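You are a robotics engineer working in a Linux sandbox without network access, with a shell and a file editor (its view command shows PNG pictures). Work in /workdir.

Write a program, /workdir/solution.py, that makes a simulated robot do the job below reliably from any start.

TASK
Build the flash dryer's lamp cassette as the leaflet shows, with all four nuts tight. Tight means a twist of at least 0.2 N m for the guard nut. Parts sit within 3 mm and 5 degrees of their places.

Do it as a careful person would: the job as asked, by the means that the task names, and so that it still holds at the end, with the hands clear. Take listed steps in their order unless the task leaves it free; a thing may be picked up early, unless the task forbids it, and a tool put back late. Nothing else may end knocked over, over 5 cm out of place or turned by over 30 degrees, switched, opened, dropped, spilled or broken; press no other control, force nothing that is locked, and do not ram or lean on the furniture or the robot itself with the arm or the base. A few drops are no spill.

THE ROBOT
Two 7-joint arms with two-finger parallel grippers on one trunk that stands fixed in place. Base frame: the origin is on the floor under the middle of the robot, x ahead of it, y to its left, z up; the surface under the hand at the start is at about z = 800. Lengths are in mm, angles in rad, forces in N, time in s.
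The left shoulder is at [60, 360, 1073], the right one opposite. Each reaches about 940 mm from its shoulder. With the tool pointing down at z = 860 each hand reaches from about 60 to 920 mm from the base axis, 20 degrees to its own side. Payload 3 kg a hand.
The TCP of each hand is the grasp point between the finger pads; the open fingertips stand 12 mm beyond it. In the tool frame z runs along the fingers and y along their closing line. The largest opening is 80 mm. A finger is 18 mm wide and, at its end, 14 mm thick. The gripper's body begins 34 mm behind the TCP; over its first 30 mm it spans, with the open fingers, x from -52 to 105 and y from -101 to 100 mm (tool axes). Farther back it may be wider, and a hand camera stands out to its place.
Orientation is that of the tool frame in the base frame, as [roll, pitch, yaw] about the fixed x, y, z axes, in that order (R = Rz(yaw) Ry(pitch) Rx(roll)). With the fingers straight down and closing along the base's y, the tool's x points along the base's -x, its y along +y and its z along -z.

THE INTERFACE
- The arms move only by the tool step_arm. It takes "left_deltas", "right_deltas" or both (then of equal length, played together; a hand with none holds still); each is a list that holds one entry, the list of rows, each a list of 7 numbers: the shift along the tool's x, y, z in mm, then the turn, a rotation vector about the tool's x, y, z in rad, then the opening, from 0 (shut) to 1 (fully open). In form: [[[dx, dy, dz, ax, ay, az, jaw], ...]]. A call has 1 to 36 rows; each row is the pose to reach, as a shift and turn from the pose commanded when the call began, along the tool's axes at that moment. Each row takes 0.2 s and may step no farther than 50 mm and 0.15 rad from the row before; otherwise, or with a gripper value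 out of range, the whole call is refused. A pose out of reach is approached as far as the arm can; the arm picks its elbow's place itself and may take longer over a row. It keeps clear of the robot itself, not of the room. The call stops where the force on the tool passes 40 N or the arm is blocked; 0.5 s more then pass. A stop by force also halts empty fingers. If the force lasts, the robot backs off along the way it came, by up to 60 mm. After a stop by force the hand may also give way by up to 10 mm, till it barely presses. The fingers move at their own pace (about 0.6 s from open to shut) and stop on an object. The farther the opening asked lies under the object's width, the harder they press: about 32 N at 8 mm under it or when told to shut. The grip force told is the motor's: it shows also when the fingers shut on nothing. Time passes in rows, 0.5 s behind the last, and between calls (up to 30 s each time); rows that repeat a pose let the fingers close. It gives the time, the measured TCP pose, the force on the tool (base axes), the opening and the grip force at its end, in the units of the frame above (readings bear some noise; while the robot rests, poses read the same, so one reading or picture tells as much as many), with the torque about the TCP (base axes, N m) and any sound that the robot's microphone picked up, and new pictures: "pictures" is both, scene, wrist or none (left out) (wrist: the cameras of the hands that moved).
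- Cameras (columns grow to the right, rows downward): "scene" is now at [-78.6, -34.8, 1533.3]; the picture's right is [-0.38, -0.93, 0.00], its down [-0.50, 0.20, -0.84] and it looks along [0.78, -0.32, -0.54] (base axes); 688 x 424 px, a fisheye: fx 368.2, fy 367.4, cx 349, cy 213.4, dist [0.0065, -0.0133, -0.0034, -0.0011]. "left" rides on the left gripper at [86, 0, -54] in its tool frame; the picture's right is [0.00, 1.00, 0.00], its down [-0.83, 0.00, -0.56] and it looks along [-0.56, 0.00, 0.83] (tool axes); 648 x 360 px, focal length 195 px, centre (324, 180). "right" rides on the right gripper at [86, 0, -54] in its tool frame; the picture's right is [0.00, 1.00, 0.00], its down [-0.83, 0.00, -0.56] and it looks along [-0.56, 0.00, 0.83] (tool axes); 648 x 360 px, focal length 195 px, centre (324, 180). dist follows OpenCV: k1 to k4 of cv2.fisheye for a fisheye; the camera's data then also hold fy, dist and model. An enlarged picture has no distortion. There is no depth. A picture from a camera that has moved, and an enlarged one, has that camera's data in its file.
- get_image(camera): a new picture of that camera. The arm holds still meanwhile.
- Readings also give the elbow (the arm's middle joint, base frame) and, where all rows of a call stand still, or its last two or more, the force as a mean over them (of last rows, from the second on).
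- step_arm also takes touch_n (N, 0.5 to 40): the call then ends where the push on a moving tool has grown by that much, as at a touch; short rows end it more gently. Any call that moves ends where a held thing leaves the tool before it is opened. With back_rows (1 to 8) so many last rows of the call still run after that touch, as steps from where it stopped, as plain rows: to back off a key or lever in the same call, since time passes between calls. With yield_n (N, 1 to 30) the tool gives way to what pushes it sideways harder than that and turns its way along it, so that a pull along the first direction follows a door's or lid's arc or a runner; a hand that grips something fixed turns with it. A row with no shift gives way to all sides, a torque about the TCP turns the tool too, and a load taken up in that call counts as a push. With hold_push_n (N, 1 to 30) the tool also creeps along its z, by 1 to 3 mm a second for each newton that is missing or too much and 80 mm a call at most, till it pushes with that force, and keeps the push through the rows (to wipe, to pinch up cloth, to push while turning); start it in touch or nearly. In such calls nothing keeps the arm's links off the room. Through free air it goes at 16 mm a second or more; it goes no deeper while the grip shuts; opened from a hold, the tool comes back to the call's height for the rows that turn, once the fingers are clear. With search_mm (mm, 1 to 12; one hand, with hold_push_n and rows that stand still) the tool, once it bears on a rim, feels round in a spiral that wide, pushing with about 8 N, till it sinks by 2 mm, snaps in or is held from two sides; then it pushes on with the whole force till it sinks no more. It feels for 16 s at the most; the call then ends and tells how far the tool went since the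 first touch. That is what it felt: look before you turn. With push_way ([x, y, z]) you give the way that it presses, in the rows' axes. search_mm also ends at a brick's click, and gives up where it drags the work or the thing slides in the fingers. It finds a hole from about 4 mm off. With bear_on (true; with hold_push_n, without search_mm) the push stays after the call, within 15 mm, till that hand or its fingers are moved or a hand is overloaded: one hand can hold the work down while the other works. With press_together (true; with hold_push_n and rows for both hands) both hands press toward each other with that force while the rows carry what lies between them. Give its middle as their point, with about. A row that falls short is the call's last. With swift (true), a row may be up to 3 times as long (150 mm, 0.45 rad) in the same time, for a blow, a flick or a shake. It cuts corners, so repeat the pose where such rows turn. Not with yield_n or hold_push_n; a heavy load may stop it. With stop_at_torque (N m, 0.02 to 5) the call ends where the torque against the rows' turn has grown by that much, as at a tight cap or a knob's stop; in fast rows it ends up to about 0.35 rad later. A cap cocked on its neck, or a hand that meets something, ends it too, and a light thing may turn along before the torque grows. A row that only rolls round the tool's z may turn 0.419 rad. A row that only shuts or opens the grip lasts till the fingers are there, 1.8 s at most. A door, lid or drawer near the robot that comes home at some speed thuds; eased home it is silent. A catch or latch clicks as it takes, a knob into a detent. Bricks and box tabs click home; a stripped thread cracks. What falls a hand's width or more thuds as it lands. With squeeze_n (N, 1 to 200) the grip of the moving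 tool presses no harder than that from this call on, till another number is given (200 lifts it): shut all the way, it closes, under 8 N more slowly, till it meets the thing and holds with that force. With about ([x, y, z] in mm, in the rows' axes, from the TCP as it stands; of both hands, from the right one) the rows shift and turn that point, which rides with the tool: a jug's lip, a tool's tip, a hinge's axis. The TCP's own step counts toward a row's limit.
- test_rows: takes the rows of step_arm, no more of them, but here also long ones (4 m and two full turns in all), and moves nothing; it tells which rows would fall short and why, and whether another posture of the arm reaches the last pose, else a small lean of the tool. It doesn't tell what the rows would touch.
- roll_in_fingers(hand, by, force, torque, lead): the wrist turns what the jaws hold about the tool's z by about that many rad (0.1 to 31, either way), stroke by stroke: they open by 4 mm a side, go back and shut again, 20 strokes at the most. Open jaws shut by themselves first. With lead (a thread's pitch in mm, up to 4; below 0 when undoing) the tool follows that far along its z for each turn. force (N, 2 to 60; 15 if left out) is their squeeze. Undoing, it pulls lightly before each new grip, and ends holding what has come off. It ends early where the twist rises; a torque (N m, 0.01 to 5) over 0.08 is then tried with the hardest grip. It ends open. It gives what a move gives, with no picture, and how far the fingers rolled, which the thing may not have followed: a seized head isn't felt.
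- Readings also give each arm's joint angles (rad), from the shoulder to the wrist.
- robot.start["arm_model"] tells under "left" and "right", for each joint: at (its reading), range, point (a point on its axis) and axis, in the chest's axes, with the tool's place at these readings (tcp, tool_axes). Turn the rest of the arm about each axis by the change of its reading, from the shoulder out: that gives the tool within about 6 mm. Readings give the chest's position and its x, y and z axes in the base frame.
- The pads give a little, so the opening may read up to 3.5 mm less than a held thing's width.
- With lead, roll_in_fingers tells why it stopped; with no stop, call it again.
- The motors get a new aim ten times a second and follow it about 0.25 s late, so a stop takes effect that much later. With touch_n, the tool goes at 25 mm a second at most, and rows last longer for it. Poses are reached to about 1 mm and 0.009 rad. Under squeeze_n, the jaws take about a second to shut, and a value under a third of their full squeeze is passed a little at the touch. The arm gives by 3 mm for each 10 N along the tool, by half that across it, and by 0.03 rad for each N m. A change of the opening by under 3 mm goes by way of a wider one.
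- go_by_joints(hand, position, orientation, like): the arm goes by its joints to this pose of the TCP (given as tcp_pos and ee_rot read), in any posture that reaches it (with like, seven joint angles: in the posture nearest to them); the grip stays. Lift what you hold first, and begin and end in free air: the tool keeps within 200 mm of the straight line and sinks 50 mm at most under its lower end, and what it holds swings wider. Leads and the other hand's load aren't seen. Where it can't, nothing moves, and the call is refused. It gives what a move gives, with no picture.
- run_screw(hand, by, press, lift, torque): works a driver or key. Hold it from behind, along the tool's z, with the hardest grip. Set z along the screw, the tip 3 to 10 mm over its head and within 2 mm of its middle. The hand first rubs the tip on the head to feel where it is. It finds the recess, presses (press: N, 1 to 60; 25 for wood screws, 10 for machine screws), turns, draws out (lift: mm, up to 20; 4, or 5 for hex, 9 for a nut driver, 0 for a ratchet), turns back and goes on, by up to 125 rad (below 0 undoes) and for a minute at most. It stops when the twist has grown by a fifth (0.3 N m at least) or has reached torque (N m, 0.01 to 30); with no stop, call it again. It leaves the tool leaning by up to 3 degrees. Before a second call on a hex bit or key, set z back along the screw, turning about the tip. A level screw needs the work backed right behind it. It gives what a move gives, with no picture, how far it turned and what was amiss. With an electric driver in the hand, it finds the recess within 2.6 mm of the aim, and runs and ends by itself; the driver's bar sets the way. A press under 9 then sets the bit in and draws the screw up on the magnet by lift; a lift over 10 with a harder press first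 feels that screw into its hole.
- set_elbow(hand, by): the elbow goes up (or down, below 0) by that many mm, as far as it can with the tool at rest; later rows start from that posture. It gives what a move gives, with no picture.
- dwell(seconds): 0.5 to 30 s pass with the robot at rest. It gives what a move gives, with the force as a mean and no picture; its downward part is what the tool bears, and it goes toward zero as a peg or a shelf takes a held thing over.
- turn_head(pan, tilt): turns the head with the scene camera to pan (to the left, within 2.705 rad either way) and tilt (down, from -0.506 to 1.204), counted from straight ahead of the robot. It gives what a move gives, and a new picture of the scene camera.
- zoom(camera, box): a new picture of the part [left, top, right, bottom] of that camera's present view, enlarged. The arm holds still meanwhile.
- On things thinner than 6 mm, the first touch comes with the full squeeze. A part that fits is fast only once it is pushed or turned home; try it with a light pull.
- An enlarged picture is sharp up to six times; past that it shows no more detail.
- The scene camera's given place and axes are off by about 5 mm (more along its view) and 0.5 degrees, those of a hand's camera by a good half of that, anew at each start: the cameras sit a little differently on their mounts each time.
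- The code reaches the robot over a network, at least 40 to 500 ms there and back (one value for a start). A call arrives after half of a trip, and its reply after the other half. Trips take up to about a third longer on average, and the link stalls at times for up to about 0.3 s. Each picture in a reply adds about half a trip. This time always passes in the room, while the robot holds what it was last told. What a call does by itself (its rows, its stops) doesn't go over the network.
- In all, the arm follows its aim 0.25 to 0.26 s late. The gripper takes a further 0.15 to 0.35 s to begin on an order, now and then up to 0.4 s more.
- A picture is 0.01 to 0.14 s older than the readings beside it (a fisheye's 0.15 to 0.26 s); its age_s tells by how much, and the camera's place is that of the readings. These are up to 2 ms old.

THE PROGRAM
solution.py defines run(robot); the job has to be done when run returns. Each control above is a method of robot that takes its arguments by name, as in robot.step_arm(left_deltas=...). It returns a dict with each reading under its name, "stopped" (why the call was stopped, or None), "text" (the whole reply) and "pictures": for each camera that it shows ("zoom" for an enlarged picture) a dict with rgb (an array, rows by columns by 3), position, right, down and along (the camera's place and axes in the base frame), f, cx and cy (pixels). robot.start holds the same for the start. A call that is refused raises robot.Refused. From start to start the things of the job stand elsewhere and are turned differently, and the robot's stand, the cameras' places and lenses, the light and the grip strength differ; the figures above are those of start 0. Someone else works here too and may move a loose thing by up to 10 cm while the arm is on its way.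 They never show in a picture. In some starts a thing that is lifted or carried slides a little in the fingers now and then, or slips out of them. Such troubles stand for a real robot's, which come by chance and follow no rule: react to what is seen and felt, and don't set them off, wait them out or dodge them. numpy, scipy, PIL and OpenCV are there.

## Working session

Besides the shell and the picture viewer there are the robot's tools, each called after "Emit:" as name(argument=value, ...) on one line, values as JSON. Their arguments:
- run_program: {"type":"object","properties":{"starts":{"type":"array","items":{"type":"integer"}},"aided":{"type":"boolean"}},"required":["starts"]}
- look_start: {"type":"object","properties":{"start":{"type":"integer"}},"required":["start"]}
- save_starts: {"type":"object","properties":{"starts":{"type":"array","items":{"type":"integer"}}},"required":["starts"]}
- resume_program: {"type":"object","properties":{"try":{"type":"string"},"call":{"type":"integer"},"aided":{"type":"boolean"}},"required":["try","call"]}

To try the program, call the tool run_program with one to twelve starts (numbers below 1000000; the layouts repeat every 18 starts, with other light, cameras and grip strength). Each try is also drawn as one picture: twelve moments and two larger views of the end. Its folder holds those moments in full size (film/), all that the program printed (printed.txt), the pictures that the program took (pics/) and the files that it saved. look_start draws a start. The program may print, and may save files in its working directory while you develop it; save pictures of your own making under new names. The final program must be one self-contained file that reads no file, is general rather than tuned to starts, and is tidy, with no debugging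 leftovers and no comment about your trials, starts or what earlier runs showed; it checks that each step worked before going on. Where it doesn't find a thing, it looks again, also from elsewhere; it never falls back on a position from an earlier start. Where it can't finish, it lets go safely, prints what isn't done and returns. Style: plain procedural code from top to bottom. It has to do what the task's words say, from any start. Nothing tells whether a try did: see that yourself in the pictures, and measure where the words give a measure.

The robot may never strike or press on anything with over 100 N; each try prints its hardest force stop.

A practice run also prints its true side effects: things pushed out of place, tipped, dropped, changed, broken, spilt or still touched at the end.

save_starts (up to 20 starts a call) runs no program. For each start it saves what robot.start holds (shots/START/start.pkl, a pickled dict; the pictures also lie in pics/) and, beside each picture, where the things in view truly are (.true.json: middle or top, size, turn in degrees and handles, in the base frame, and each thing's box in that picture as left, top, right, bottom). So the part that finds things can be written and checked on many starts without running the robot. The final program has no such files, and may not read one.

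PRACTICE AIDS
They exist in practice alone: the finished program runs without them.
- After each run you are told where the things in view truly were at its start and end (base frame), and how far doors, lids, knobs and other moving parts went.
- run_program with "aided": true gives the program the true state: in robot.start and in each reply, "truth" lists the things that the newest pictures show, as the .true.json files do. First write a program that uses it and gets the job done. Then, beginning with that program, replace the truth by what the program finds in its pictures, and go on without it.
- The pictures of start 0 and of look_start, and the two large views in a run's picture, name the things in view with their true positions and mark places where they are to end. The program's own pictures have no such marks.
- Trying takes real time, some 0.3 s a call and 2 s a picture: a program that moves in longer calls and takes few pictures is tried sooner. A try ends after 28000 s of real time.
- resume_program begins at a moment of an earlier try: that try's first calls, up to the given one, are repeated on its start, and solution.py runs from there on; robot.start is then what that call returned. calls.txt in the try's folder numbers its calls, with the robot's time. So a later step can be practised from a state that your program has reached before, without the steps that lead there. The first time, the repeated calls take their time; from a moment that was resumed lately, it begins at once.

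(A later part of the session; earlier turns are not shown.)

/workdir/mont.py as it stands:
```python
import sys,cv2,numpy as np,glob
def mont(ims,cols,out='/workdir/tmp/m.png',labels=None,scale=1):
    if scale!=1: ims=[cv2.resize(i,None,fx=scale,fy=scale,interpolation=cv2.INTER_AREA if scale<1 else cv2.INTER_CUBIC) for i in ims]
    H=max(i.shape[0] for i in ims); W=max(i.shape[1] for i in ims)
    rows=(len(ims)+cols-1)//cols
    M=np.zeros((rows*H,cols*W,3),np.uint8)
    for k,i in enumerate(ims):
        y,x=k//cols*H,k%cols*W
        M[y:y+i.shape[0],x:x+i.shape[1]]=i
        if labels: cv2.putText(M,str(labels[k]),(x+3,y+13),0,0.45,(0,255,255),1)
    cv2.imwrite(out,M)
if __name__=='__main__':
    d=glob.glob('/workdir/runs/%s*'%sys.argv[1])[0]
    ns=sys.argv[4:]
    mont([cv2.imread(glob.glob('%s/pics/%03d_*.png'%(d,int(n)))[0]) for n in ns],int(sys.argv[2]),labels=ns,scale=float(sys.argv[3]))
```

```bash
cd /workdir && cat src/g_plan.py
```

```text
# ---------------------------------------------------------------- choosing grips and places

def grips_of(kind, closings, middle, pitches, depths, slides=(0,), shifts=(0,)):
    """Tool poses in a part's frame, each with its width and its cost.

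    The fingers close along one of the closings and reach the middle at one of the depths (best first).
    Slides run along the part, shifts across the fingers. The tips must bite below a lamp's axis; where they
    barely do, they go right down to the ground.
    """
    hand = model(blocks=[box + [[-4], [4]] for box in HAND_BLOCKS])
    grips = []
    for number, ((closing, width), pitch) in enumerate(itertools.product(closings, pitches)):
        square = pose_of_axes(middle, closing, X if closing[2] else -UP)
        for depth, slide, shift in itertools.product(depths, slides, shifts):
            T = square @ pose((slide, 0, 0), (0, pitch * DEG, 0)) @ pose((shift, 0, -depth))
            skin = carry(inverse(T), SHAPES[kind]["skin"])
            clear = kind in SMALL or np.isinf(first_hit(hand, skin, np.tile(200 * UP, (len(skin), 1)))).all()
            bite = -carry(T, FINGER_CORNERS)[:, 2].min() if kind == "lamp" else np.inf
            if clear and bite > 1.5:
                cost = ((depth - depths[0]) / 4) ** 2 + (slide / 30) ** 2 + abs(shift) / 4 + 8 / bite
                room = 0 if kind == "lamp" and depth > 9 else 1
                grips.append(dict(pose=T, width=width, cost=cost, room=room, family=(number, slide)))
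    return grips


HAND_CORNERS = cloud(HAND_BLOCKS, 300)
FINGER_CORNERS = cloud(finger_blocks(0.01)[::3], 300)
ALL_ROUND = range(0, 360, 5)
GRIPS = dict(
    saddle=grips_of("saddle", [(X, 20), (Y, 24), (UP, 24), (-UP, 24)], (0, 0, 0), ALL_ROUND, (7, 10, 14),
                    shifts=(0, -4, 4)),
    nut=grips_of("nut", [(Y, 26)], (0, 0, 2.5), ALL_ROUND, (4, 6, 8, 10), shifts=(0, -3, 3)),
    lamp=grips_of("lamp", [(Y, 13)], (0, 0, 0), range(-40, 41, 5), (4, 7, 8.5, 10, 11.5), range(-66, 67, 22))
    + grips_of("lamp", [(Y, 10)], (0, 0, 0), range(-40, 41, 5), (7, 8.5, 10, 11.5), (-89, 89), (0, -5, 5)),
    bar=grips_of("bar", [(Y, 18)], (0, 0, 0), range(-30, 31, 5), (8.5, 10.5), range(-40, 41, 10))
    + grips_of("bar", [(UP, 10)], (0, 0, 0), range(60, 121, 10), (6, 9)),
    guard=grips_of("guard", [(X, 12)], (0, 0, 4), range(-35, 36, 5), (2, 5), range(-30, 31, 15)))
SETTING_TURNS = products(turns_about(UP, range(0, 360, 15)), DOWN @ turns_about(Y, range(-45, 46, 5)))
RELEASE_GAP, DETOUR_COST = 7.0, 5.0
PUSH_STOPS = (-5, 0, 10, 20, 30, 40, 50, 60)


def rough_costs(job, ground, hand, tools, gap):
    """The strain of tool poses; inf also where a corner of the hand would lie in the ground."""
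    costs = strain(job, hand, tools)
    fine = np.isfinite(costs)
    corners = np.vstack([spread(FINGER_CORNERS, gap), HAND_CORNERS])
    points = corners @ tools[fine][:, :3, :3].transpose(0, 2, 1) + tools[fine][:, None, :3, 3]
    costs[fine] += np.where(headroom(job, ground, points, 2).min(1) > -0.5, 0, np.inf)
    return costs


def cheapest_first(costs):
    return np.argsort(costs)[:np.isfinite(costs).sum()]


def free_spots(job, ground, kind):
    """Some points of the board that have room for a part and that both hands reach, with their costs."""
    bare = (abs(ground[0] - level(job, BOARD_TOP)) < 1.5).astype(np.uint8)
    outline = np.ones(np.ptp(SHAPES[kind]["skin"][:, :2], axis=0).astype(int), np.uint8)
    room = cv2.distanceTransform(cv2.erode(bare, outline) | cv2.erode(bare, outline.T), cv2.DIST_L2, 5)[::5, ::5]
    points = np.moveaxis(np.mgrid[0:MAP_SIZE[0]:5, 0:MAP_SIZE[1]:5], 0, -1) + job["bench"][:2, 3] + MAP_CORNER
    far = np.max([np.linalg.norm(points - shoulder(job, hand)[:2], axis=2) for hand in SIDES], axis=0)
    costs = np.where(room > 5, np.maximum(38 - room, 0) / 6 + np.maximum(far - 760, 0) / 20 + far / 1000, np.inf)
    spots = []
    while len(spots) < 6 and np.isfinite(costs.min()):
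        cell = peak(-costs)
        spots.append((np.append(points[cell], level(job, BOARD_TOP)), costs[cell]))
        costs[np.linalg.norm(points - points[cell], axis=2) < 50] = np.inf
    return spots


def put_aside(job, ground, hand, kind, grip, width):
    """The best way to set a held part down on the board, as near to upright as it can be, or None."""
    turns = SETTING_TURNS @ pose(turn=-turn_of(grip))
    ups = turns[:, 2, :3]
    tips = np.arccos(np.minimum(abs(ups).max(1), 1))
    steady = tips < (26 if kind in SMALL else 4) * DEG
    turns, costs = turns[steady], (6 * (1 - np.round(ups[:, 2])) + (tips / (20 * DEG)) ** 2)[steady]
    turns[:, 2, 3] = -(SHAPES[kind]["skin"] @ turns[:, 2, :3].T).min(0)
    if "spots" not in ground:
        ground["spots"] = free_spots(job, ground, kind)
    places = products([pose(point) for point, _ in ground["spots"]], turns)
    costs = np.add.outer([cost for _, cost in ground["spots"]], costs).ravel()
    costs += rough_costs(job, ground, hand, places @ grip, width + 2 * RELEASE_GAP)
    for k in cheapest_first(costs):
        below = carry(places[k], SHAPES[kind]["skin"]) * (1, 1, 0) + level(job, BOARD_TOP) * UP
        if (headroom(job, ground, below, 12).min() > -1.5 and headroom(job, ground, below, -3).max() < 1.5
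                and room_for_hand(job, ground, hand, places[k] @ grip, width + 2 * RELEASE_GAP) > 1):
            return dict(place=places[k], seat=None, cost=costs[k] + DETOUR_COST)
    return None


def put_in(job, ground, hand, seat, grip, width):
    """The best way to put a held part in its seat, or None. A nut must also be turned there."""
    places = job["bench"] @ seat[1] @ SYMMETRIES[seat[0]]
    turns = turns_about(UP, (0, -40, -80, -120) if seat[0] == "nut" else (0,))
    tools = places[:, None] @ turns @ grip
    costs = 2 * rough_costs(job, ground, hand, tools, width + RELEASE_GAP).mean(1)
    for k in cheapest_first(costs):
        if all(room_for_hand(job, ground, hand, T, width + RELEASE_GAP) > 1 for T in tools[k]):
            return dict(place=places[k], seat=seat, cost=costs[k])
    return None


def ways_to_grip(job, ground, hand, kind, T):
    """For each grip and each way to take it on a part at T: the tool's pose, its cost and the part's width.

    A saddle may be gripped askew: it turns as the fingers shut.
    """
    skews = np.array((0, -12, 12, -24, 24) if kind == "saddle" else (0,)) * DEG
    lies = products([turned(T, skew * UP) for skew in skews], SYMMETRIES[kind])
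    skews = np.repeat(abs(skews), len(SYMMETRIES[kind]))
    poses, costs, widths = (np.array([grip[key] for grip in GRIPS[kind]]) for key in ("pose", "cost", "width"))
    tools = lies @ poses[:, None]
    costs = rough_costs(job, ground, hand, tools, widths.max()) + np.add.outer(costs, 6 * skews)
    return tools, costs, np.add.outer(widths, 20 * skews)


def best_pick(job, ground, hand, grip, tools, costs, widths):
    """The cheapest way to take a grip with room for the open fingers: its cost, tool pose and opening."""
    best = (np.inf, None, None)
    for k in cheapest_first(costs):
        for spare, margin, extra in ((14, 4, 0), (10, 4, 0.4), (7, 3, 1), (6, 2, 2)):
            if costs[k] + extra < best[0] and all(room_for_hand(job, ground, hand, tools[k], gap, margin) > grip["room"]
                                                  for gap in (widths[k] + spare, grip["width"])):
                best = (costs[k] + extra, tools[k], widths[k] + spare)
    return best


def can_grip(job, ground, kind, T):
    for hand in SIDES:
        tools, costs, widths = ways_to_grip(job, ground, hand, kind, T)
        for k in cheapest_first(costs.min(1)):
            if best_pick(job, ground, hand, GRIPS[kind][k], tools[k], costs[k], widths[k])[0] < np.inf:
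                return True
    return False


def plan_move(job, ground, hand, part, seat, limit, near=None):
    """The best way under a limit of cost for a hand to bring a part to the seat or, without one, aside.

    A grip like the pose near is preferred.
    """
    kind, grips = part["kind"], GRIPS[part["kind"]]
    tools, costs, widths = ways_to_grip(job, ground, hand, kind, part["pose"])
    costs += 2 * part["tries"] + 0.5 * (hand != job["hand"])
    if near is not None:
        costs += 0.3 * np.linalg.norm(tools[..., :3, 0] - near[:3, 0], axis=-1)
    best, served = None, set()
    for k in cheapest_first(costs.min(1)):
        grip = grips[k]
        if costs[k].min() + (0 if seat else DETOUR_COST) >= limit:
            break
        if grip["family"] in served:
            continue
        if seat:
            put = put_in(job, ground, hand, seat, grip["pose"], grip["width"])
        else:
            put = put_aside(job, ground, hand, kind, grip["pose"], grip["width"])
        if put:
            cost, tool, opening = best_pick(job, ground, hand, grip, tools[k], costs[k], widths[k])
            if cost < costs[k].min() + 0.5:
                served.add(grip["family"])
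            if cost + put["cost"] < limit:
                limit = cost + put["cost"]
                best = dict(hand=hand, part=part, tool=tool, opening=opening, grip=grip, seat=seat, cost=limit)
    return best


def best_move(job, parts, hands, seat=None, near=None):
    """The best move of any of these parts toward a seat, straight or by way of the board, or None."""
    grounds = [terrain(job, part) for part in parts]
    best = None
    for goal in (seat, None):
        for (part, ground), hand in itertools.product(zip(parts, grounds), hands):
            if goal is None or goal[0] == part["kind"]:
                best = plan_move(job, ground, hand, part, goal, best["cost"] if best else np.inf, near) or best
    return best


def pushing_pose(yaw, lean, height):
    """A tool pose in which the shut fingers, moving along x, meet a thing of this height that stands at the origin."""
    T = tool_pose(np.zeros(3), yaw, lean)
    x, y, z = carry(T, FINGER_POINTS).T
    return shifted(T, (-x[z < z.min() + height].max(), -y[z < z.min() + 5].mean(), -z.min()))


def best_push(job, ground, skin, way):
    """How the fingertips best push a part this way: the hand and its poses as far as it gets, or None."""
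    middle, height = (skin.min(0) + skin.max(0)) / 2, np.ptp(skin[:, 2])
    back = pose_of_axes(middle + way * ((skin - middle) @ way).min() + (2.5 - height / 2) * UP, np.cross(UP, way), UP)
    width = np.ptp(skin @ back[:3, 1])
    leans = [np.zeros(3), *(lean for angle in range(5, 46, 5) for lean in ring((0, 0, 0), UP, angle * DEG, 12))]
    tools, flaws = [], []
    for yaw, lean in itertools.product(np.arange(0, 360, 30) * DEG, leans):
        T = pushing_pose(yaw, lean, height - 3)
        for aside in (0, -0.2, 0.2, -0.4, 0.4):
            tools.append(back @ shifted(T, aside * width * Y))
            flaws.append(4 * abs(np.sin(2 * yaw)) + 12 * abs(aside))
    best, limit = None, np.inf
    for hand in SIDES:
        costs = rough_costs(job, ground, hand, np.array(tools), SHUT) + flaws
        for k in cheapest_first(costs):
            if costs[k] - len(PUSH_STOPS) >= limit:
                break
            path = list(itertools.takewhile(
                lambda T: strain(job, hand, T) < np.inf and room_for_hand(job, ground, hand, T, SHUT) > 1,
                (shifted(tools[k], stop * way) for stop in PUSH_STOPS)))
            if len(path) > 2 and costs[k] - len(path) < limit:
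                best, limit = (hand, path), costs[k] - len(path)
    return best


def freeing_push(job, part):
    """The first push on the shortest way, straight or round one corner, to where a part can be gripped, or None."""
    kind, ground = part["kind"], terrain(job, part)
    skin = carry(part["pose"], SHAPES[kind]["skin"])
    ways = (pose(turn=yaw_of(part["pose"]) * UP) @ turns_about(UP, (0, 90, 180, 270)))[:, :3, 0]
    pushes = [best_push(job, ground, skin, way) for way in ways]
    lengths = (10, 20, 40, 60, 80, *range(120, 441, 40))
    routes = itertools.product(lengths, (0, *lengths), [k for k in range(4) if pushes[k]], (1, 3))
    for first, second, k, turn in sorted(routes, key=lambda route: route[0] + 2 * route[1] + 80 * (route[1] > 0)):
        corner = first * ways[k]
        end = corner + second * ways[k - turn]
        route = np.vstack([np.linspace(0, corner, 12), np.linspace(corner, end, 12)])
        if (headroom(job, ground, skin + route[:, None], -3).min() > -2
                and headroom(job, ground, part["pose"][:3, 3] + end, -10) < 18
                and all(can_grip(job, ground, kind, shifted(part["pose"], end + 3 * way)) for way in ways)
                and (not second or best_push(job, ground, skin + corner, ways[k - turn]))):
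            hand, path = pushes[k]
            return hand, path[:first // 10 + 2]
    return None
```

```bash
cd /workdir && cat src/h_work.py; cat devtail.py; cat dev.py
```

```text
# ---------------------------------------------------------------- handling the parts

SQUEEZE = dict(saddle=200, lamp=22, bar=200, guard=200, nut=200)
MOST_TRIES = 3
LEAD, SNUG, TIGHT = 1.0, 0.13, 0.31
LIGHT_GRIP, CLEAR_OF_NUT = 21.0, 36.0


def is_holding(job, hand):
    return 0.55 * job["held"]["width"] < reading(job, hand, "finger_gap") < job["held"]["width"] + 3


def held_pose(job, hand):
    return tool_now(job, hand) @ inverse(job["held"]["grip"])


def downward(job, hand):
    """The way down, in the tool's axes."""
    return (-tool_now(job, hand)[2, :3]).tolist()


def back_off(job, hand, opening=None):
    now = tool_now(job, hand)
    follow(job, hand, [shifted(now, rise * pad_upward(now)) for rise in (4, 10, 18, 28)], opening)


def approach(job, plan):
    """Look at the part from high above and again from close by. Tells whether it is there."""
    hand, part = plan["hand"], plan["part"]
    believed = part["pose"][:3, 3]
    for height in (100, 35):
        tool = shifted(plan["tool"], part["pose"][:3, 3] - believed)
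        travel(job, hand, raised(tool, height), plan["opening"])
        if not check_part(job, hand, part, rough=height == 100):
            return False
    return True


def take_hold(job, plan):
    """Shut the fingers on a part. Tells whether they hold it. One that was gripped askew may stay so."""
    hand, part, grip = plan["hand"], plan["part"], plan["grip"]
    gap = set_fingers(job, hand, SHUT, squeeze_n=SQUEEZE[part["kind"]])
    miss = inverse(plan["tool"]) @ tool_now(job, hand)
    part.update(grip=grip["pose"] @ pose(miss[:3, 3] * (1, 0, 1)), width=grip["width"])
    as_it_lay = inverse(part["pose"]) @ tool_now(job, hand)
    if grip["width"] + 2 < gap < np.ptp(SHAPES[part["kind"]]["skin"] @ as_it_lay[:3, 1]) + 1:
        part.update(grip=as_it_lay, width=gap)
    trace('  holding', gap, part['width'], reading(job, hand, 'gripper_force'), reading(job, hand, 'contact_force'))
    job["held"] = part
    return is_holding(job, hand)


def pick_up(job, plan):
    """Grip a part and lift it a little. Tells whether it is in the hand."""
    hand, tool, grounded = plan["hand"], plan["tool"], plan["grip"]["room"] == 0
    above = shifted(tool, 18 * pad_upward(tool))
    now = tool_now(job, hand)
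    if np.linalg.norm((now - above)[:2, 3]) > 6 or turn_between(now, tool) > 0.12:
        if not travel(job, hand, above, plan["opening"]):
            return False
    job["openings"][hand] = plan["opening"]
    if feel_to(job, hand, above):
        feel_to(job, hand, raised(tool, -5) if grounded else tool)
    trace('  at part', (tool_now(job, hand) - tool)[:3, 3], reading(job, hand, 'contact_force'))
    if distance(tool_now(job, hand), raised(tool, -2 if grounded else -1)) < 4.5:
        if grounded:
            follow(job, hand, [raised(tool_now(job, hand), -1.5)])
        if take_hold(job, plan) and feel_to(job, hand, raised(tool, 10), 15) and is_holding(job, hand):
            forget(job, plan["part"])
            return True
        job["held"] = None
        feel_to(job, hand, tool)
        set_fingers(job, hand, plan["opening"])
    back_off(job, hand)
    job["surveyed"] = False
    return False


def let_go(job, hand, opening, place):
    """Open the fingers, draw them out, and see how the part has come to lie."""
    part = job["held"]
    set_fingers(job, hand, opening)
    back_off(job, hand)
    part.update(pose=place, views=[])
    job["held"] = None
    job["parts"].append(part)
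    return check_part(job, hand, part, rough=not is_seated(job, part))


def settled(kind, T):
    """The pose into which a part falls back when it is set down on the board with a tilt."""
    skin = carry(T, SHAPES[kind]["skin"])
    return turned(T, righting(T), skin[skin[:, 2].argmin()])


def set_aside(job, hand, place):
    """Lower the held part till it touches the board, and let go. Tells whether it got there."""
    part = job["held"]
    feel_to(job, hand, raised(place, -3) @ part["grip"], 5)
    trace('  aside', (held_pose(job, hand) - place)[:3, 3])
    if held_pose(job, hand)[2, 3] - place[2, 3] > 8:
        return False
    let_go(job, hand, part["width"] + 2 * RELEASE_GAP, settled(part["kind"], place))
    return True


def comes_free(job, hand, rise):
    """Pull the held part up lightly. Tells whether it came along."""
    start = tool_now(job, hand)
    for _ in range(2):
        if feel_to(job, hand, raised(start, rise), 5):
            break
    trace('  pull', (tool_now(job, hand) - start)[:3, 3], reading(job, hand, 'contact_force'))
    return tool_now(job, hand)[2, 3] - start[2, 3] > rise / 3


def slide_home(job, hand, place):
    """Lower the held part into its seat, feeling for the way in. Tells whether it got to the bottom."""
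    part = job["held"]

    def miss():
        trace('  short', (held_pose(job, hand) - place)[:3, 3], reading(job, hand, 'contact_force'))
        return (held_pose(job, hand) - place)[:3, 3]

    for _ in range(3):
        feel_to(job, hand, raised(place, -4) @ part["grip"])
        if miss()[2] < 3.8 or not is_holding(job, hand):
            break
        step_rows(job, hand, [np.zeros(6)] * 2, hold_push_n=8, search_mm=2.5, push_way=downward(job, hand))
        if miss()[2] > ENTRY[part["kind"]] - 2 or np.hypot(*miss()[:2]) > 4:
            return False
    return miss()[2] < 3.8 and is_holding(job, hand)


def insert(job, hand, place):
    """Put the held part in its seat, and let go. Tells whether it went in."""
    part = job["held"]
    kind, entry = part["kind"], ENTRY[part["kind"]]
    on_bench = inverse(job["bench"]) @ place
    if not feel_to(job, hand, raised(place, entry + 4) @ part["grip"]) or not is_holding(job, hand):
        return False
    check_grip(job, hand)
    place = job["bench"] @ on_bench
    feel_to(job, hand, raised(place, entry + 1.5) @ part["grip"])
    if kind == "nut":
        place, stays = raised(place, THREAD), start_nut(job, hand, place)
    else:
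        stays = slide_home(job, hand, place) or not comes_free(job, hand, entry + 4)
    if not stays or not is_holding(job, hand):
        return False
    if let_go(job, hand, part["width"] + RELEASE_GAP, place) and is_seated(job, part):
        part["pose"] = place
    return True


def deliver(job, hand, seat):
    """Bring the held part to the seat, or else to a free spot on the board."""
    part = job["held"]
    for attempt in range(7):
        if not is_holding(job, hand):
            print("a", part["kind"], "slipped out of the fingers")
            job.update(held=None, surveyed=False)
            return
        ground = terrain(job)
        put = put_in(job, ground, hand, seat, part["grip"], part["width"]) if seat and attempt < 4 else None
        put = put or put_aside(job, ground, hand, part["kind"], part["grip"], part["width"])
        if not put:
            break
        trace(' put', put['seat'] is not None, put['place'], put['cost'])
        on_bench = inverse(job["bench"]) @ put["place"]
        if not travel(job, hand, put["place"] @ part["grip"]) or not is_holding(job, hand):
            continue
        check_grip(job, hand)
        place = job["bench"] @ on_bench
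        tool = place @ part["grip"]
        if (turn_between(tool, tool_now(job, hand)) < 0.1
                and room_for_hand(job, ground, hand, tool, part["width"] + RELEASE_GAP) > -0.5
                and (insert if put["seat"] else set_aside)(job, hand, place)):
            return
    raise RuntimeError(f"there is no place to put the {part['kind']}")


def look_at(job, part):
    """Look at a part from above with the nearer hand. Tells whether it is there."""
    place = part["pose"][:3, 3]
    hand = min(SIDES, key=lambda hand: np.linalg.norm(place - shoulder(job, hand)))
    use_hand(job, hand)
    for height in (130, 70):
        travel(job, hand, within_reach(job, hand, place + height * UP, -180 * SIDES[hand] * DEG, 20 * DEG), WIDEST)
        if not check_part(job, hand, part, rough=height == 130):
            return False
    return True


def push_part(job, part, hand, path):
    """Push a part with the fingertips, and see where it has come to lie."""
    use_hand(job, hand)
    if travel(job, hand, path[0], SHUT) and feel_to(job, hand, raised(path[0], 8)) and feel_to(job, hand, path[0]):
        feel_to(job, hand, path[-1])
        trace('  pushed', (tool_now(job, hand) - path[-1])[:3, 3], reading(job, hand, 'contact_force'))
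        part.update(pose=shifted(part["pose"], (tool_now(job, hand) - path[1])[:3, 3]), views=[], tries=0)
        feel_to(job, hand, shifted(tool_now(job, hand), (path[0] - path[1])[:3, 3]))
    back_off(job, hand)
    look_at(job, part)


def make_room(job, parts, seat):
    """For parts that offer no grip: look closer, then give a move that clears a neighbour away, or push one clear."""
    part = min(parts, key=lambda part: part["tries"])
    kind = part["kind"]
    part["tries"] += 1
    if part["tries"] > 2 * MOST_TRIES:
        raise RuntimeError(f"a {kind} lies where it cannot be gripped")
    if not look_at(job, part):
        return None
    plan = best_move(job, [part], SIDES, seat)
    if plan and part["tries"] <= MOST_TRIES:
        return plan
    for other in job["parts"]:
        near = other is not part and not is_seated(job, other) and distance(other["pose"], part["pose"]) < 220
        if near and not plan and can_grip(job, terrain(job, part, other), kind, part["pose"]):
            clearing = best_move(job, [other], SIDES)
            if clearing:
                return clearing
    push = freeing_push(job, part)
    trace('FREE', part['kind'], part['pose'], push and (push[0], push[1][0], push[1][-1]))
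    if not push:
        return plan
    push_part(job, part, *push)
    return None


def fill_seat(job, seat):
    """Make one move toward filling a seat. Loose parts that lie on the cassette come first."""
    loose = [part for part in job["parts"] if not is_seated(job, part)]
    in_the_way = [part for part in loose if (abs(carry(
        inverse(job["bench"]) @ part["pose"], SHAPES[part["kind"]]["skin"])[:, :2]) < 102).all(1).any()]
    parts = in_the_way or [part for part in loose if part["kind"] == seat[0]]
    if not parts:
        if job["searches"] == 3:
            raise RuntimeError(f"a {seat[0]} is not to be found")
        job.update(searches=job["searches"] + 1, surveyed=False)
        return
    hopeful = [part for part in parts if part["tries"] < MOST_TRIES]
    plan = best_move(job, hopeful, SIDES, seat) or make_room(job, parts, seat)
    if not plan:
        return
    trace('PLAN', plan['hand'], plan['part']['kind'], plan['part']['pose'], plan['tool'], plan['opening'], plan['seat'] is not None, plan['cost'])
    hand, part = plan["hand"], plan["part"]
    use_hand(job, hand)
    if approach(job, plan) and not is_seated(job, part):
        plan = best_move(job, [part], [hand], seat, tool_now(job, hand))
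        trace(' replan', plan and (plan['tool'], inverse(plan['grip']['pose']), plan['opening'], plan['seat'] is not None, plan['cost']))
        if plan and pick_up(job, plan):
            deliver(job, hand, plan["seat"])
        else:
            part["tries"] += 1


# ---------------------------------------------------------------- turning the nuts

def turn_nut(job, hand, stud, angle, pace, **options):
    """Turn the hand clockwise about a stud, sinking with the thread. Tells whether nothing stopped it."""
    now = tool_now(job, hand)
    upright = now[2, 2] < -0.999
    axis, about = (UP, np.zeros(3)) if upright else (-now[2, :3], carry(inverse(now), stud))
    count = int(abs(angle) / (pace if upright else min(pace, 0.14))) + 1
    rows = [[*(axis * a * LEAD / (2 * np.pi)), *(axis * a)] for a in np.linspace(0, angle, count + 1)[1:]]
    return step_rows(job, hand, rows, **options, **({} if upright else dict(about=about.tolist())))


def start_nut(job, hand, place):
    """Set the held nut on its stud and turn it till the thread takes it. Tells whether it holds."""
    if feel_to(job, hand, raised(place, 2) @ job["held"]["grip"]) or not is_holding(job, hand):
        return False
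    trace('  nut off', (held_pose(job, hand) - place)[:3, 3], reading(job, hand, 'contact_force'))
    turn_nut(job, hand, place[:3, 3], 120 * DEG, 0.2, hold_push_n=4, push_way=downward(job, hand))
    trace('  nut off', (held_pose(job, hand) - place)[:3, 3], reading(job, hand, 'contact_force'))
    return is_holding(job, hand) and not comes_free(job, hand, 14)


def best_stroke(job, nut):
    """The hand, the tool pose and the angle with which a nut on its stud is best turned."""
    ground, best = terrain(job, nut), (-np.inf, None, None, 0)
    yaws = range(0, -360, -10)
    for hand, pitch in itertools.product(SIDES, (0, -10, 10, -15, 15, -20, 20, -30, 30)):
        grip = raised(DOWN, 2.5) @ pose(turn=pitch * DEG * Y) @ pose((0, 0, -4 - abs(pitch) / 7))
        tools = pose((*nut["pose"][:2, 3], level(job, 50))) @ turns_about(UP, yaws) @ grip
        fine = np.isfinite(strain(job, hand, tools))
        fine &= [room_for_hand(job, ground, hand, T, CLEAR_OF_NUT) > 1 for T in tools]
        for first in range(len(yaws)):
            angle = (np.roll(fine, -first).argmin() - 1) * 10 * DEG
            worth = angle - abs(pitch) / 20 - (pitch != 0) + (hand == job["hand"]) / 2
            if angle > 0.5 and worth > best[0]:
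                best = (worth, hand, raised(tools[first], nut["pose"][2, 3] - level(job, 50)), angle)
    if best[1] is None:
        raise RuntimeError("a nut is out of reach")
    return best[1:]


def pull_tight(job, hand, stud, angle):
    """Turn the gripped nut in small steps till the twist at the wrist stays high. Tells whether it does."""
    twists = [0, 0]
    for _ in range(int(angle / 0.07)):
        turn_nut(job, hand, stud, 0.07, 0.04)
        twists.append(reading(job, hand, "wrist_torque")[2])
        if np.mean(twists[-3:]) > TIGHT:
            break
    trace('  twists', twists[2:])
    return np.mean(twists[-3:]) > TIGHT


def tighten(job, nut):
    """Run a nut down with a light grip, stroke by stroke, and pull it tight with a firm one."""
    hand, tool, angle = best_stroke(job, nut)
    trace('TIGHTEN', hand, tool, angle)
    use_hand(job, hand)
    travel(job, hand, tool, CLEAR_OF_NUT)
    grip = inverse(nut["pose"]) @ tool
    follow_bench(job, [whole_view(job, hand)], [])
    snug = False
    for _ in range(int(60 / angle) + 4):
        stud = nut["pose"][:3, 3]
        feel_to(job, hand, nut["pose"] @ grip)
        gripped = set_fingers(job, hand, SHUT if snug else LIGHT_GRIP, squeeze_n=200) > LIGHT_GRIP + 1.5
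        before = posture(job, hand, tool_now(job, hand))[1]
        if gripped and snug:
            snug = nut["tight"] = pull_tight(job, hand, stud, min(angle, 1.2))
        elif gripped:
            snug = not turn_nut(job, hand, stud, angle, 0.4, stop_at_torque=SNUG)
        done = before - posture(job, hand, tool_now(job, hand))[1]
        trace('  stroke', snug, done, tool_now(job, hand), reading(job, hand, 'wrist_torque'), reading(job, hand, 'contact_force'), reading(job, hand, 'gripper_force'))
        nut["pose"] = raised(nut["pose"], -min(done * LEAD / (2 * np.pi), stud[2] - level(job, 50)))
        set_fingers(job, hand, CLEAR_OF_NUT)
        if nut.get("tight") or not gripped:
            break
        turn_nut(job, hand, stud, -done, 0.4)
    back_off(job, hand)
    job["surveyed"] = nut.get("tight")


# ---------------------------------------------------------------- the job

def prepare(job):
    """Clear the view, find the cassette and set the cameras right."""
    for hand in ("right", "left"):
        park(job, hand)
    locate_bench(job)
    for hand in ("right", "left"):
        if not (calibrate_hand(job, hand) or calibrate_hand(job, hand)):
            raise RuntimeError(f"the {hand} hand's camera does not show the cassette")
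    calibrate_scene(job)
    locate_leaflet(job)
    job["fixed"] = fixed_heights(job)


def build(job):
    """Fill the seats in their order, looking the bench over after each kind of part; then tighten the nuts."""
    prepare(job)
    stage = None
    for _ in range(90):
        trace_state(job)
        seats = open_seats(job)
        slack = [nut for nut in parts_of(job, "nut") if not nut.get("tight")]
        due = seats[0][0] if seats else "nut" if slack else "last look"
        if due != stage or not job["surveyed"]:
            stage = due
            survey(job)
        elif seats:
            fill_seat(job, seats[0])
        elif slack:
            tighten(job, slack[-1])
        else:
            return
    raise RuntimeError("too many moves went wrong")


def withdraw(job):
    """Lower what is still held till it bears on something, let go, and take the hand away."""
    hand = job["hand"]
    if job["held"]:
        feel_to(job, hand, raised(tool_now(job, hand), TABLE_HEIGHT - tool_now(job, hand)[2, 3]))
        job["held"] = None
    if hand:
        set_fingers(job, hand, min(reading(job, hand, "finger_gap") + RELEASE_GAP, WIDEST))
    use_hand(job, None)


def report(job):
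    """Print what is not done."""
    due = [kind for kind, _ in open_seats(job)]
    for kind in dict.fromkeys(due):
        print(f"not done: {due.count(kind)} {kind}(s) not in place")
    tight = sum(1 for nut in parts_of(job, "nut") if nut.get("tight"))
    print(f"{tight} of {COUNTS['nut']} nuts are tight")


def run(robot):
    job = {"robot": robot, "readings": dict(robot.start), "scene picture": robot.start["pictures"]["scene"],
           "offsets": {hand: [] for hand in SIDES}, "openings": {hand: WIDEST for hand in SIDES},
           "corrections": {camera: np.zeros(9) for camera in ("scene", *SIDES)}, "board tints": {},
           "parts": [], "hand": None, "held": None, "surveyed": False, "searches": 0}
    for step in (build, withdraw):
        try:
            step(job)
        except (RuntimeError, robot.Refused) as trouble:
            print("stopped:", trouble)
    report(job)


import resource, pickle, time, os, sys
cv2.setNumThreads(1)
LOG = open('log.txt', 'w'); DEV = dict(calls=0, t=0.0, t0=time.time(), views=0)
def fmt(a):
    if isinstance(a, np.ndarray) and a.shape == (4, 4):
        return '<%.1f %.1f %.1f y%.1f t%.1f>' % (*a[:3, 3], np.degrees(np.arctan2(a[1, 0], a[0, 0])), np.degrees(np.arccos(np.clip(a[2, 2], -1, 1))))
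    if isinstance(a, np.ndarray) and a.shape == (): a = float(a)
    if isinstance(a, (float, np.floating)): return '%.2f' % a if abs(a) < 100 else '%.0f' % a
    if isinstance(a, (tuple, list, np.ndarray)): return '(' + ' '.join(fmt(x) for x in a) + ')'
    return str(a)
def trace(*a): print('%d %.0f' % (DEV['calls'], DEV['t']), *[fmt(x) for x in a], file=LOG, flush=True)
USUAL = ('tcp_pos', 'ee_rot', 'contact_force', 'wrist_torque', 'finger_gap', 'gripper_force', 'joint angles', 'elbow', 'mean force', 'chest', 'head pan', 'joints allow', 'picture', 'stops so far')
def trace_call(job, control, arguments, reply):
    DEV['calls'] += 1; DEV['t'] = reply.get('t', DEV['t'])
    if reply.get('truth'): DEV['truth'] = reply['truth']
    odd = [l[:150] for l in reply['text'].split('\n') if l and not l.startswith('t:') and not any(u in l[:45] for u in USUAL)]
    odd = ['touch' + l[14:17] if 'changed by as much as was asked' in l else l for l in odd]
    if odd and control != 'zoom': trace('    !', control, *odd)
def trace_view(job, camera, view):
    v = {k: x for k, x in corrected(view, job['corrections'][camera]).items() if k not in ('rgb', 'slopes', 'fingers')}
    v.update(camera=camera, call=DEV['calls'], gap=job['readings'].get(camera + '_finger_gap'), sum=int(view['rgb'].sum()), truth=DEV.pop('truth', None))
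    with open('views.pkl', 'ab') as f: pickle.dump(v, f)
def trace_state(job):
    keep = {k: v for k, v in job.items() if k not in ('robot', 'readings', 'fixed', 'parts', 'scene picture')}
    keep['parts'] = [dict(p, views=[]) for p in job['parts']]; keep['scene picture'] = dict(job['scene picture'], rgb=None)
    with open('states.pkl', 'ab') as f: pickle.dump((DEV['calls'], keep), f)
    trace('STATE', len(open_seats(job)), 'open; real %.0f cpu %.0f mem %d' % (time.time() - DEV['t0'], time.process_time(), resource.getrusage(0).ru_maxrss / 1e3))
    score = (len(open_seats(job)), sum(bool(p.get('tight')) for p in job['parts'])); DEV['idle'] = DEV.get('idle', 0) + 1 if score == DEV.get('score') else 0; DEV['score'] = score
    if DEV['idle'] > 8 or os.path.exists('/workdir/STOP'): raise RuntimeError('dev: no progress')
    if len(open_seats(job)) <= STOP_AT: use_hand(job, None); raise RuntimeError('dev stop')
if RESUME:
    def prepare(job):
        with open(RESUME[0], 'rb') as f:
            while True:
                n, keep = pickle.load(f)
                if n == RESUME[1]: break
        job.update(keep); job['fixed'] = fixed_heights(job); DEV['calls'] = n
        job['robot'].start['pictures'] = pickle.load(open('/workdir/shots/0/start.pkl', 'rb'))['pictures']
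        call(job, 'dwell', seconds=0.5)
import json,glob,cv2,numpy as np,pickle
from mont import mont
np.set_printoptions(precision=2,suppress=True,linewidth=170)
def load(run,n):
    d=glob.glob('/workdir/runs/%s*'%run)[0]
    p=glob.glob('%s/pics/%03d_*.png'%(d,n))[0]
    c=json.load(open(p[:-4]+'.json')); c={k:(np.array(v) if isinstance(v,list) else v) for k,v in c.items()}
    c['rgb']=cv2.imread(p)[...,::-1].copy(); return c
def ray(c,u,v):
    d=c['along']+c['right']*(u-c['cx'])/c['f']+c['down']*(v-c['cy'])/c['f']; return d/np.linalg.norm(d)
def onz(c,u,v,z,ax=2):
    d=ray(c,u,v); return c['position']+d*(z-c['position'][ax])/d[ax]
def tri(*obs):
    A=np.zeros((3,3));b=np.zeros(3)
    for c,u,v in obs:
        d=ray(c,u,v);M=np.eye(3)-np.outer(d,d);A+=M;b+=M@c['position']
    return np.linalg.solve(A,b)
def mkview(c):
    T=np.eye(4); R=np.column_stack([c['right'],c['down'],c['along']]); u,s,vt=np.linalg.svd(R); T[:3,:3]=u@vt; T[:3,3]=c['position']
    return dict(rgb=c['rgb'],pose=T,f=c['f'],centre=np.array([c['cx']-.5,c['cy']-.5]),fingers=[],slopes={})
def draw(G,view,things,others=(),scale=1,gain=1):
    im=cv2.resize(view['rgb'][...,::-1],None,fx=scale,fy=scale,interpolation=cv2.INTER_CUBIC); im=np.clip(im*float(gain),0,255).astype(np.uint8)
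    cols=[(0,0,255),(0,255,0),(255,0,255),(255,255,0)]
    for k,(shape,T) in enumerate(things):
        p,w=G['shown_edges'](view,shape,T,others)
        for u,v in (G['project'](view,G['carry'](T,p))+.5)*scale-.5:
            cv2.circle(im,(int(u*16),int(v*16)),8,cols[k%4],-1,cv2.LINE_AA,4)
    return im
def fmt(a):
    if isinstance(a,np.ndarray) and a.shape==(): a=float(a)
    if isinstance(a,np.ndarray) and a.shape==(4,4):
        return '<%.1f %.1f %.1f y%.1f t%.1f>'%(*a[:3,3],np.degrees(np.arctan2(a[1,0],a[0,0])),np.degrees(np.arccos(np.clip(a[2,2],-1,1))))
    if isinstance(a,(float,np.floating)): return '%.2f'%a
    if isinstance(a,(tuple,list,np.ndarray)): return '('+' '.join(fmt(x) for x in a)+')'
    return str(a)
def trace(*a): print(*[fmt(x) for x in a])
def src(G):
    for f in sorted(glob.glob('/workdir/src/*.py')): exec(compile(open(f).read(),f,'exec'),G)
def unpickle(p):
    out=[]
    with open(p,'rb') as f:
        while True:
            try: out.append(pickle.load(f))
            except EOFError: return out
class Run:
    """views by call number: R[n]; job state at or before call n: R.job(n)"""
    def __init__(s,G,run):
        s.G=G;s.d=glob.glob('/workdir/runs/%s*'%run)[0] if '_' not in run else '/workdir/runs/'+run;V=unpickle(s.d+'/views.pkl');P=sorted(glob.glob(s.d+'/pics/*_zoom.png'),key=lambda p:int(p.split('/')[-1].split('_')[0]))
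        assert len(V)==len(P),(len(V),len(P));s.V={v['call']:dict(v,path=p) for v,p in zip(V,P)};s.S=unpickle(s.d+'/states.pkl')
    def __getitem__(s,n):
        G=s.G;v=dict(s.V[n],rgb=cv2.imread(s.V[n]['path'])[...,::-1].copy(),slopes={},fingers=[])
        if v['camera']!='scene': v['fingers']=[(G['model'](blocks=G['finger_blocks'](v['gap']-1)+G['HAND_BLOCKS'][:1]),v['tool'])]
        return v
    def im(s,n,gain=1): return np.clip(cv2.imread(s.V[n]['path'])*float(gain),0,255).astype('uint8')
    def job(s,n):
        import copy
        j=copy.deepcopy([k for c,k in s.S if c<=n][-1]);j['readings']={'chest position':[0,0,1073]};j['fixed']=s.G['fixed_heights'](j);return j
    def show(s,ns,cols=3,scale=.66,gain=1): mont([s.im(n,gain) for n in ns],cols,labels=ns,scale=scale)
```

```bash
cd /workdir; cat build.py ed.py; ls runs | tail -20; ls runs/021_start23 runs/021_start23/film
```

```text
"""build.py final | dev [STOP_AT] | resume RUN CALL [STOP_AT]"""
import sys,glob,re
s=''.join(open(f).read() for f in sorted(glob.glob('/workdir/src/*.py')))
a=sys.argv[1:]
if a[0]=='final': s=re.sub(r'(?m)^ *trace(_\w+)?\(.*\n','',s)
else:
    res=None
    if a[0]=='resume': res=(glob.glob('/workdir/runs/%s*'%a[1])[0]+'/states.pkl',int(a[2]));a=a[2:]
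    s="import os\nos.environ['OPENBLAS_NUM_THREADS']='1'\n"+s+'\nRESUME=%r\nSTOP_AT=%d\n'%(res,int(a[1]) if a[1:] else -1)+open('/workdir/devtail.py').read()
compile(s,'s','exec');open('/workdir/solution.py','w').write(s);print(s.count('\n'),'lines')
def edit(f,*pairs):
    import glob
    p=glob.glob('/workdir/src/%s_*.py'%f)[0] if len(f)==1 else f;s=open(p).read()
    for a,b in zip(pairs[::2],pairs[1::2]):
        if isinstance(a,tuple):
            i=s.index(a[0]);j=s.index(a[1],i+1) if a[1] else len(s);s=s[:i]+b+s[j:]
        else:
            assert s.count(a)==1,(s.count(a),a);s=s.replace(a,b)
    open(p,'w').write(s)
016_start3
016_start6
017_start0
017_start10
017_start12
017_start16
017_start2
017_start3
017_start4
017_start6
018_start4
019_start2
020_start20
020_start22
020_start23
020_start30
021_start20
021_start22
021_start23
021_start30
runs/021_start23:
calls.txt
film
film.png
log.txt
pics
printed.txt
solution.py
states.pkl
views.pkl

runs/021_start23/film:
00_0s.png
01_19s.png
02_44s.png
03_67s.png
04_111s.png
05_148s.png
06_175s.png
07_223s.png
08_284s.png
09_365s.png
10_463s.png
11_586s.png
```

```bash
cd /workdir && awk '$1>=140 && $1<=175' runs/021_start23/log.txt | cut -c1-260 | head -60; sed -n 160,170p runs/021_start23/calls.txt | cut -c1-300
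```

```text
140 288     ! step_arm touch 3 
140 288   short (0.13 -0.06 0.47) (0.70 -0.10 1.70)
140 288   short (0.13 -0.06 0.47) (0.70 -0.10 1.70)
143 290   refit saddle <732.3 -217.9 832.0 y-90.1 t0.0> -> <732.5 -217.8 832.5 y-90.0 t0.3> 38.53
143 290    there? saddle <732.5 -217.8 832.5 y-90.0 t0.3> 0.96 90 0.24
143 290 STATE 14 open; real 254 cpu 36 mem 344
143 290 PLAN right saddle <493.8 -2.1 813.7 y-134.6 t83.4> <488.8 -0.4 818.3 y156.7 t131.5> 42.38 True 9.36
144 305   travel right <380.0 -640.0 1080.0 y180.0 t180.0> at (879 879 1080 1080) q (-2.62 0.84 2.10 2.39 -0.72 1.34 -0.13) (-81.20 -528 1317)
146 316   travel right <488.8 -0.4 918.3 y156.7 t131.5> at (1080 1080 918 918) q (-0.94 -1.03 1.85 2.38 0.44 0.28 1.14) (-41.40 -84.40 1216)
147 316   refit saddle <493.8 -2.1 813.7 y-134.6 t83.4> -> <505.7 -2.5 800.9 y-137.0 t86.4> -7.07
147 316   rests <492.9 0.8 812.0 y-138.9 t90.0> False True -15.56
147 316    there? saddle <505.7 -2.5 800.9 y-137.0 t86.4> 0.49 136 0.20
147 316    there? saddle <485.6 3.6 817.6 y141.5 t26.6> 0.49 120 0.02
147 316 STATE 14 open; real 271 cpu 44 mem 344
148 323   travel right <380.0 -640.0 1080.0 y180.0 t180.0> at (919 919 1080 1080) q (-0.69 -0.37 -0.02 2.44 -0.01 1.07 -0.71) (28.20 -336 1397)
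156 324    there? guard <743.5 -388.9 822.0 y-0.1 t0.0> 0.80 1509 0.57
156 324    there? bar <547.0 -388.9 825.0 y89.9 t0.0> 0.96 424 0.85
156 324    there? bar <547.8 129.1 825.0 y90.0 t0.0> 0.90 352 0.82
156 324    there? lamp <792.4 129.6 828.7 y89.9 t0.0> 0.83 373 0.96
156 324    there? lamp <716.6 129.4 828.7 y90.0 t0.0> 0.86 394 0.94
156 324    there? lamp <754.6 129.5 828.7 y89.9 t0.0> 0.86 395 0.95
156 324    there? lamp <628.4 234.3 818.2 y93.1 t0.0> 0.76 370 0.93
156 324    there? nut <871.2 -233.7 813.1 y84.0 t87.3> 0.87 98 1.00
156 324    there? nut <676.2 -515.2 820.4 y0.0 t2.5> 0.81 170 1.00
156 324    there? nut <495.3 -479.7 808.3 y-0.1 t2.0> 0.88 83 0.99
156 324    there? nut <642.2 -558.0 808.4 y-0.2 t2.6> 0.79 150 1.00
156 324    there? saddle <584.5 285.4 810.0 y79.8 t89.9> 0.79 145 0.40
156 324    there? saddle <880.4 -82.7 810.0 y16.5 t89.8> 0.78 131 0.30
156 324    there? saddle <732.9 -42.0 832.0 y89.8 t0.0> 0.94 190 0.30
156 324    there? saddle <695.0 -42.3 832.0 y90.0 t0.0> 0.93 166 0.30
156 324    there? saddle <657.1 -42.0 832.0 y89.7 t0.0> 0.95 194 0.29
156 324    there? saddle <618.8 -42.0 832.0 y89.8 t0.0> 0.86 182 0.22
156 324    there? saddle <732.2 -217.3 832.0 y-90.0 t0.0> 0.87 294 0.18
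156 324    there? saddle <493.8 -2.1 813.8 y-134.5 t83.1> 0.56 138 0.33
156 324    there? saddle <501.3 -3.0 817.9 y122.0 t27.8> 0.86 103 0.48
156 324 STATE 14 open; real 283 cpu 46 mem 397
156 324 PLAN right saddle <501.3 -3.0 817.9 y122.0 t27.8> <498.5 -2.4 824.3 y-142.8 t155.9> 34.00 True 1.28
157 335   travel right <498.5 -2.4 924.3 y-142.8 t155.9> at (1080 1080 924 924) q (-1.37 -0.38 2.12 2.33 -0.09 0.37 0.28) (100 -194 1352)
158 335   refit saddle <501.3 -3.0 817.9 y122.0 t27.8> -> <499.7 -3.1 818.6 y124.1 t26.0> 45.83
158 335   rests <499.8 -1.5 816.5 y128.4 t0.0> False False -6.79
158 335    there? saddle <499.7 -3.1 818.6 y124.1 t26.0> 0.93 103 0.17
159 338   travel right <496.9 -2.5 870.2 y-142.8 t155.9> at (923 923 870 870) q (-1.51 -0.49 2.27 2.34 0.02 0.25 0.24) (110 -161 1325)
160 338   refit saddle <499.7 -3.1 818.6 y124.1 t26.0> -> <500.1 -2.8 818.2 y123.5 t26.9> 89.84
160 338   rests <499.4 -1.9 817.5 y127.1 t0.0> False False -15.09
160 338    there? saddle <500.1 -2.8 818.2 y123.5 t26.9> 0.88 122 0.13
160 338  replan (<497.4 -2.5 824.7 y-141.8 t157.0> <-0.0 0.0 7.0 y90.0 t175.0> 34.00 True 0.72)
162 341   at part (-0.46 -0.59 0.71) (0.50 0.20 0.20)
163 343   holding 20.10 20 25.20 (-0.70 0.90 0.20)
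164 344  put True <694.3 -217.8 832.0 y89.9 t0.0> 0.07
165 346     ! step_arm heard: crash stopped in row 7 (right hand): the held thing left the tool; the commanded pose is now the measured one
165 346   travel right <694.4 -217.8 870.0 y179.9 t175.0> at (874 874 874 874) q (-1.82 -0.41 2.46 2.30 0.14 0.30 0.08) (157 -190 1335)
165 346 STATE 14 open; real 294 cpu 47 mem 397
166 351   travel right <380.0 -640.0 1080.0 y180.0 t180.0> at (874 874 1080 1080) q (-2.57 0.93 2.10 2.39 -0.78 1.41 -0.07) (-97.00 -545 1295)
174 356    there? guard <743.5 -389.0 822.0 y-0.1 t0.0> 0.80 1509 0.57
174 356    there? bar <547.0 -388.9 825.0 y89.9 t0.0> 0.95 424 0.85
174 356    there? bar <547.7 129.1 825.0 y90.0 t0.0> 0.89 352 0.81
174 356    there? lamp <792.4 129.6 828.7 y89.9 t0.0> 0.83 372 0.96
174 356    there? lamp <716.6 129.4 828.7 y90.0 t0.0> 0.86 394 0.94
174 356    there? lamp <754.6 129.6 828.7 y89.9 t0.0> 0.86 396 0.95
174 356    there? lamp <628.4 234.3 818.2 y93.1 t0.0> 0.76 370 0.93
160 337.7 s zoom
161 339.9 s step_arm
162 341.4 s step_arm
163 342.7 s step_arm
164 343.8 s step_arm
165 345.9 s step_arm
166 351.1 s step_arm
167 355.9 s go_by_joints
168 356.1 s zoom
169 356.5 s zoom
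170 356.8 s zoom
```

```bash
cd /workdir && cat runs/021_start23/printed.txt | head -20; grep -h "left the tool\|crash\|thud" runs/*/log.txt | cut -c1-200 | head -30; grep -l "left the tool" runs/*/log.txt
```

```text
a saddle slipped out of the fingers
stopped: dev: no progress
not done: 3 saddle(s) not in place
not done: 4 lamp(s) not in place
not done: 2 bar(s) not in place
not done: 1 guard(s) not in place
not done: 4 nut(s) not in place
0 of 4 nuts are tight
143 282     ! step_arm stopped in row 12 (left hand): the held thing left the tool; the commanded pose is now the measured one
86 175     ! step_arm stopped in row 11 (left hand): the held thing left the tool; the commanded pose is now the measured one
479 1039     ! step_arm stopped in row 14 (right hand): the held thing left the tool; the commanded pose is now the measured one
519 1109     ! step_arm stopped in row 7 (right hand): the held thing left the tool; the commanded pose is now the measured one
379 877     ! step_arm stopped in row 7 (right hand): the held thing left the tool; the commanded pose is now the measured one
165 346     ! step_arm heard: crash stopped in row 7 (right hand): the held thing left the tool; the commanded pose is now the measured one
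runs/015_start0/log.txt
runs/016_start0/log.txt
runs/017_start0/log.txt
runs/017_start4/log.txt
runs/021_start23/log.txt
```

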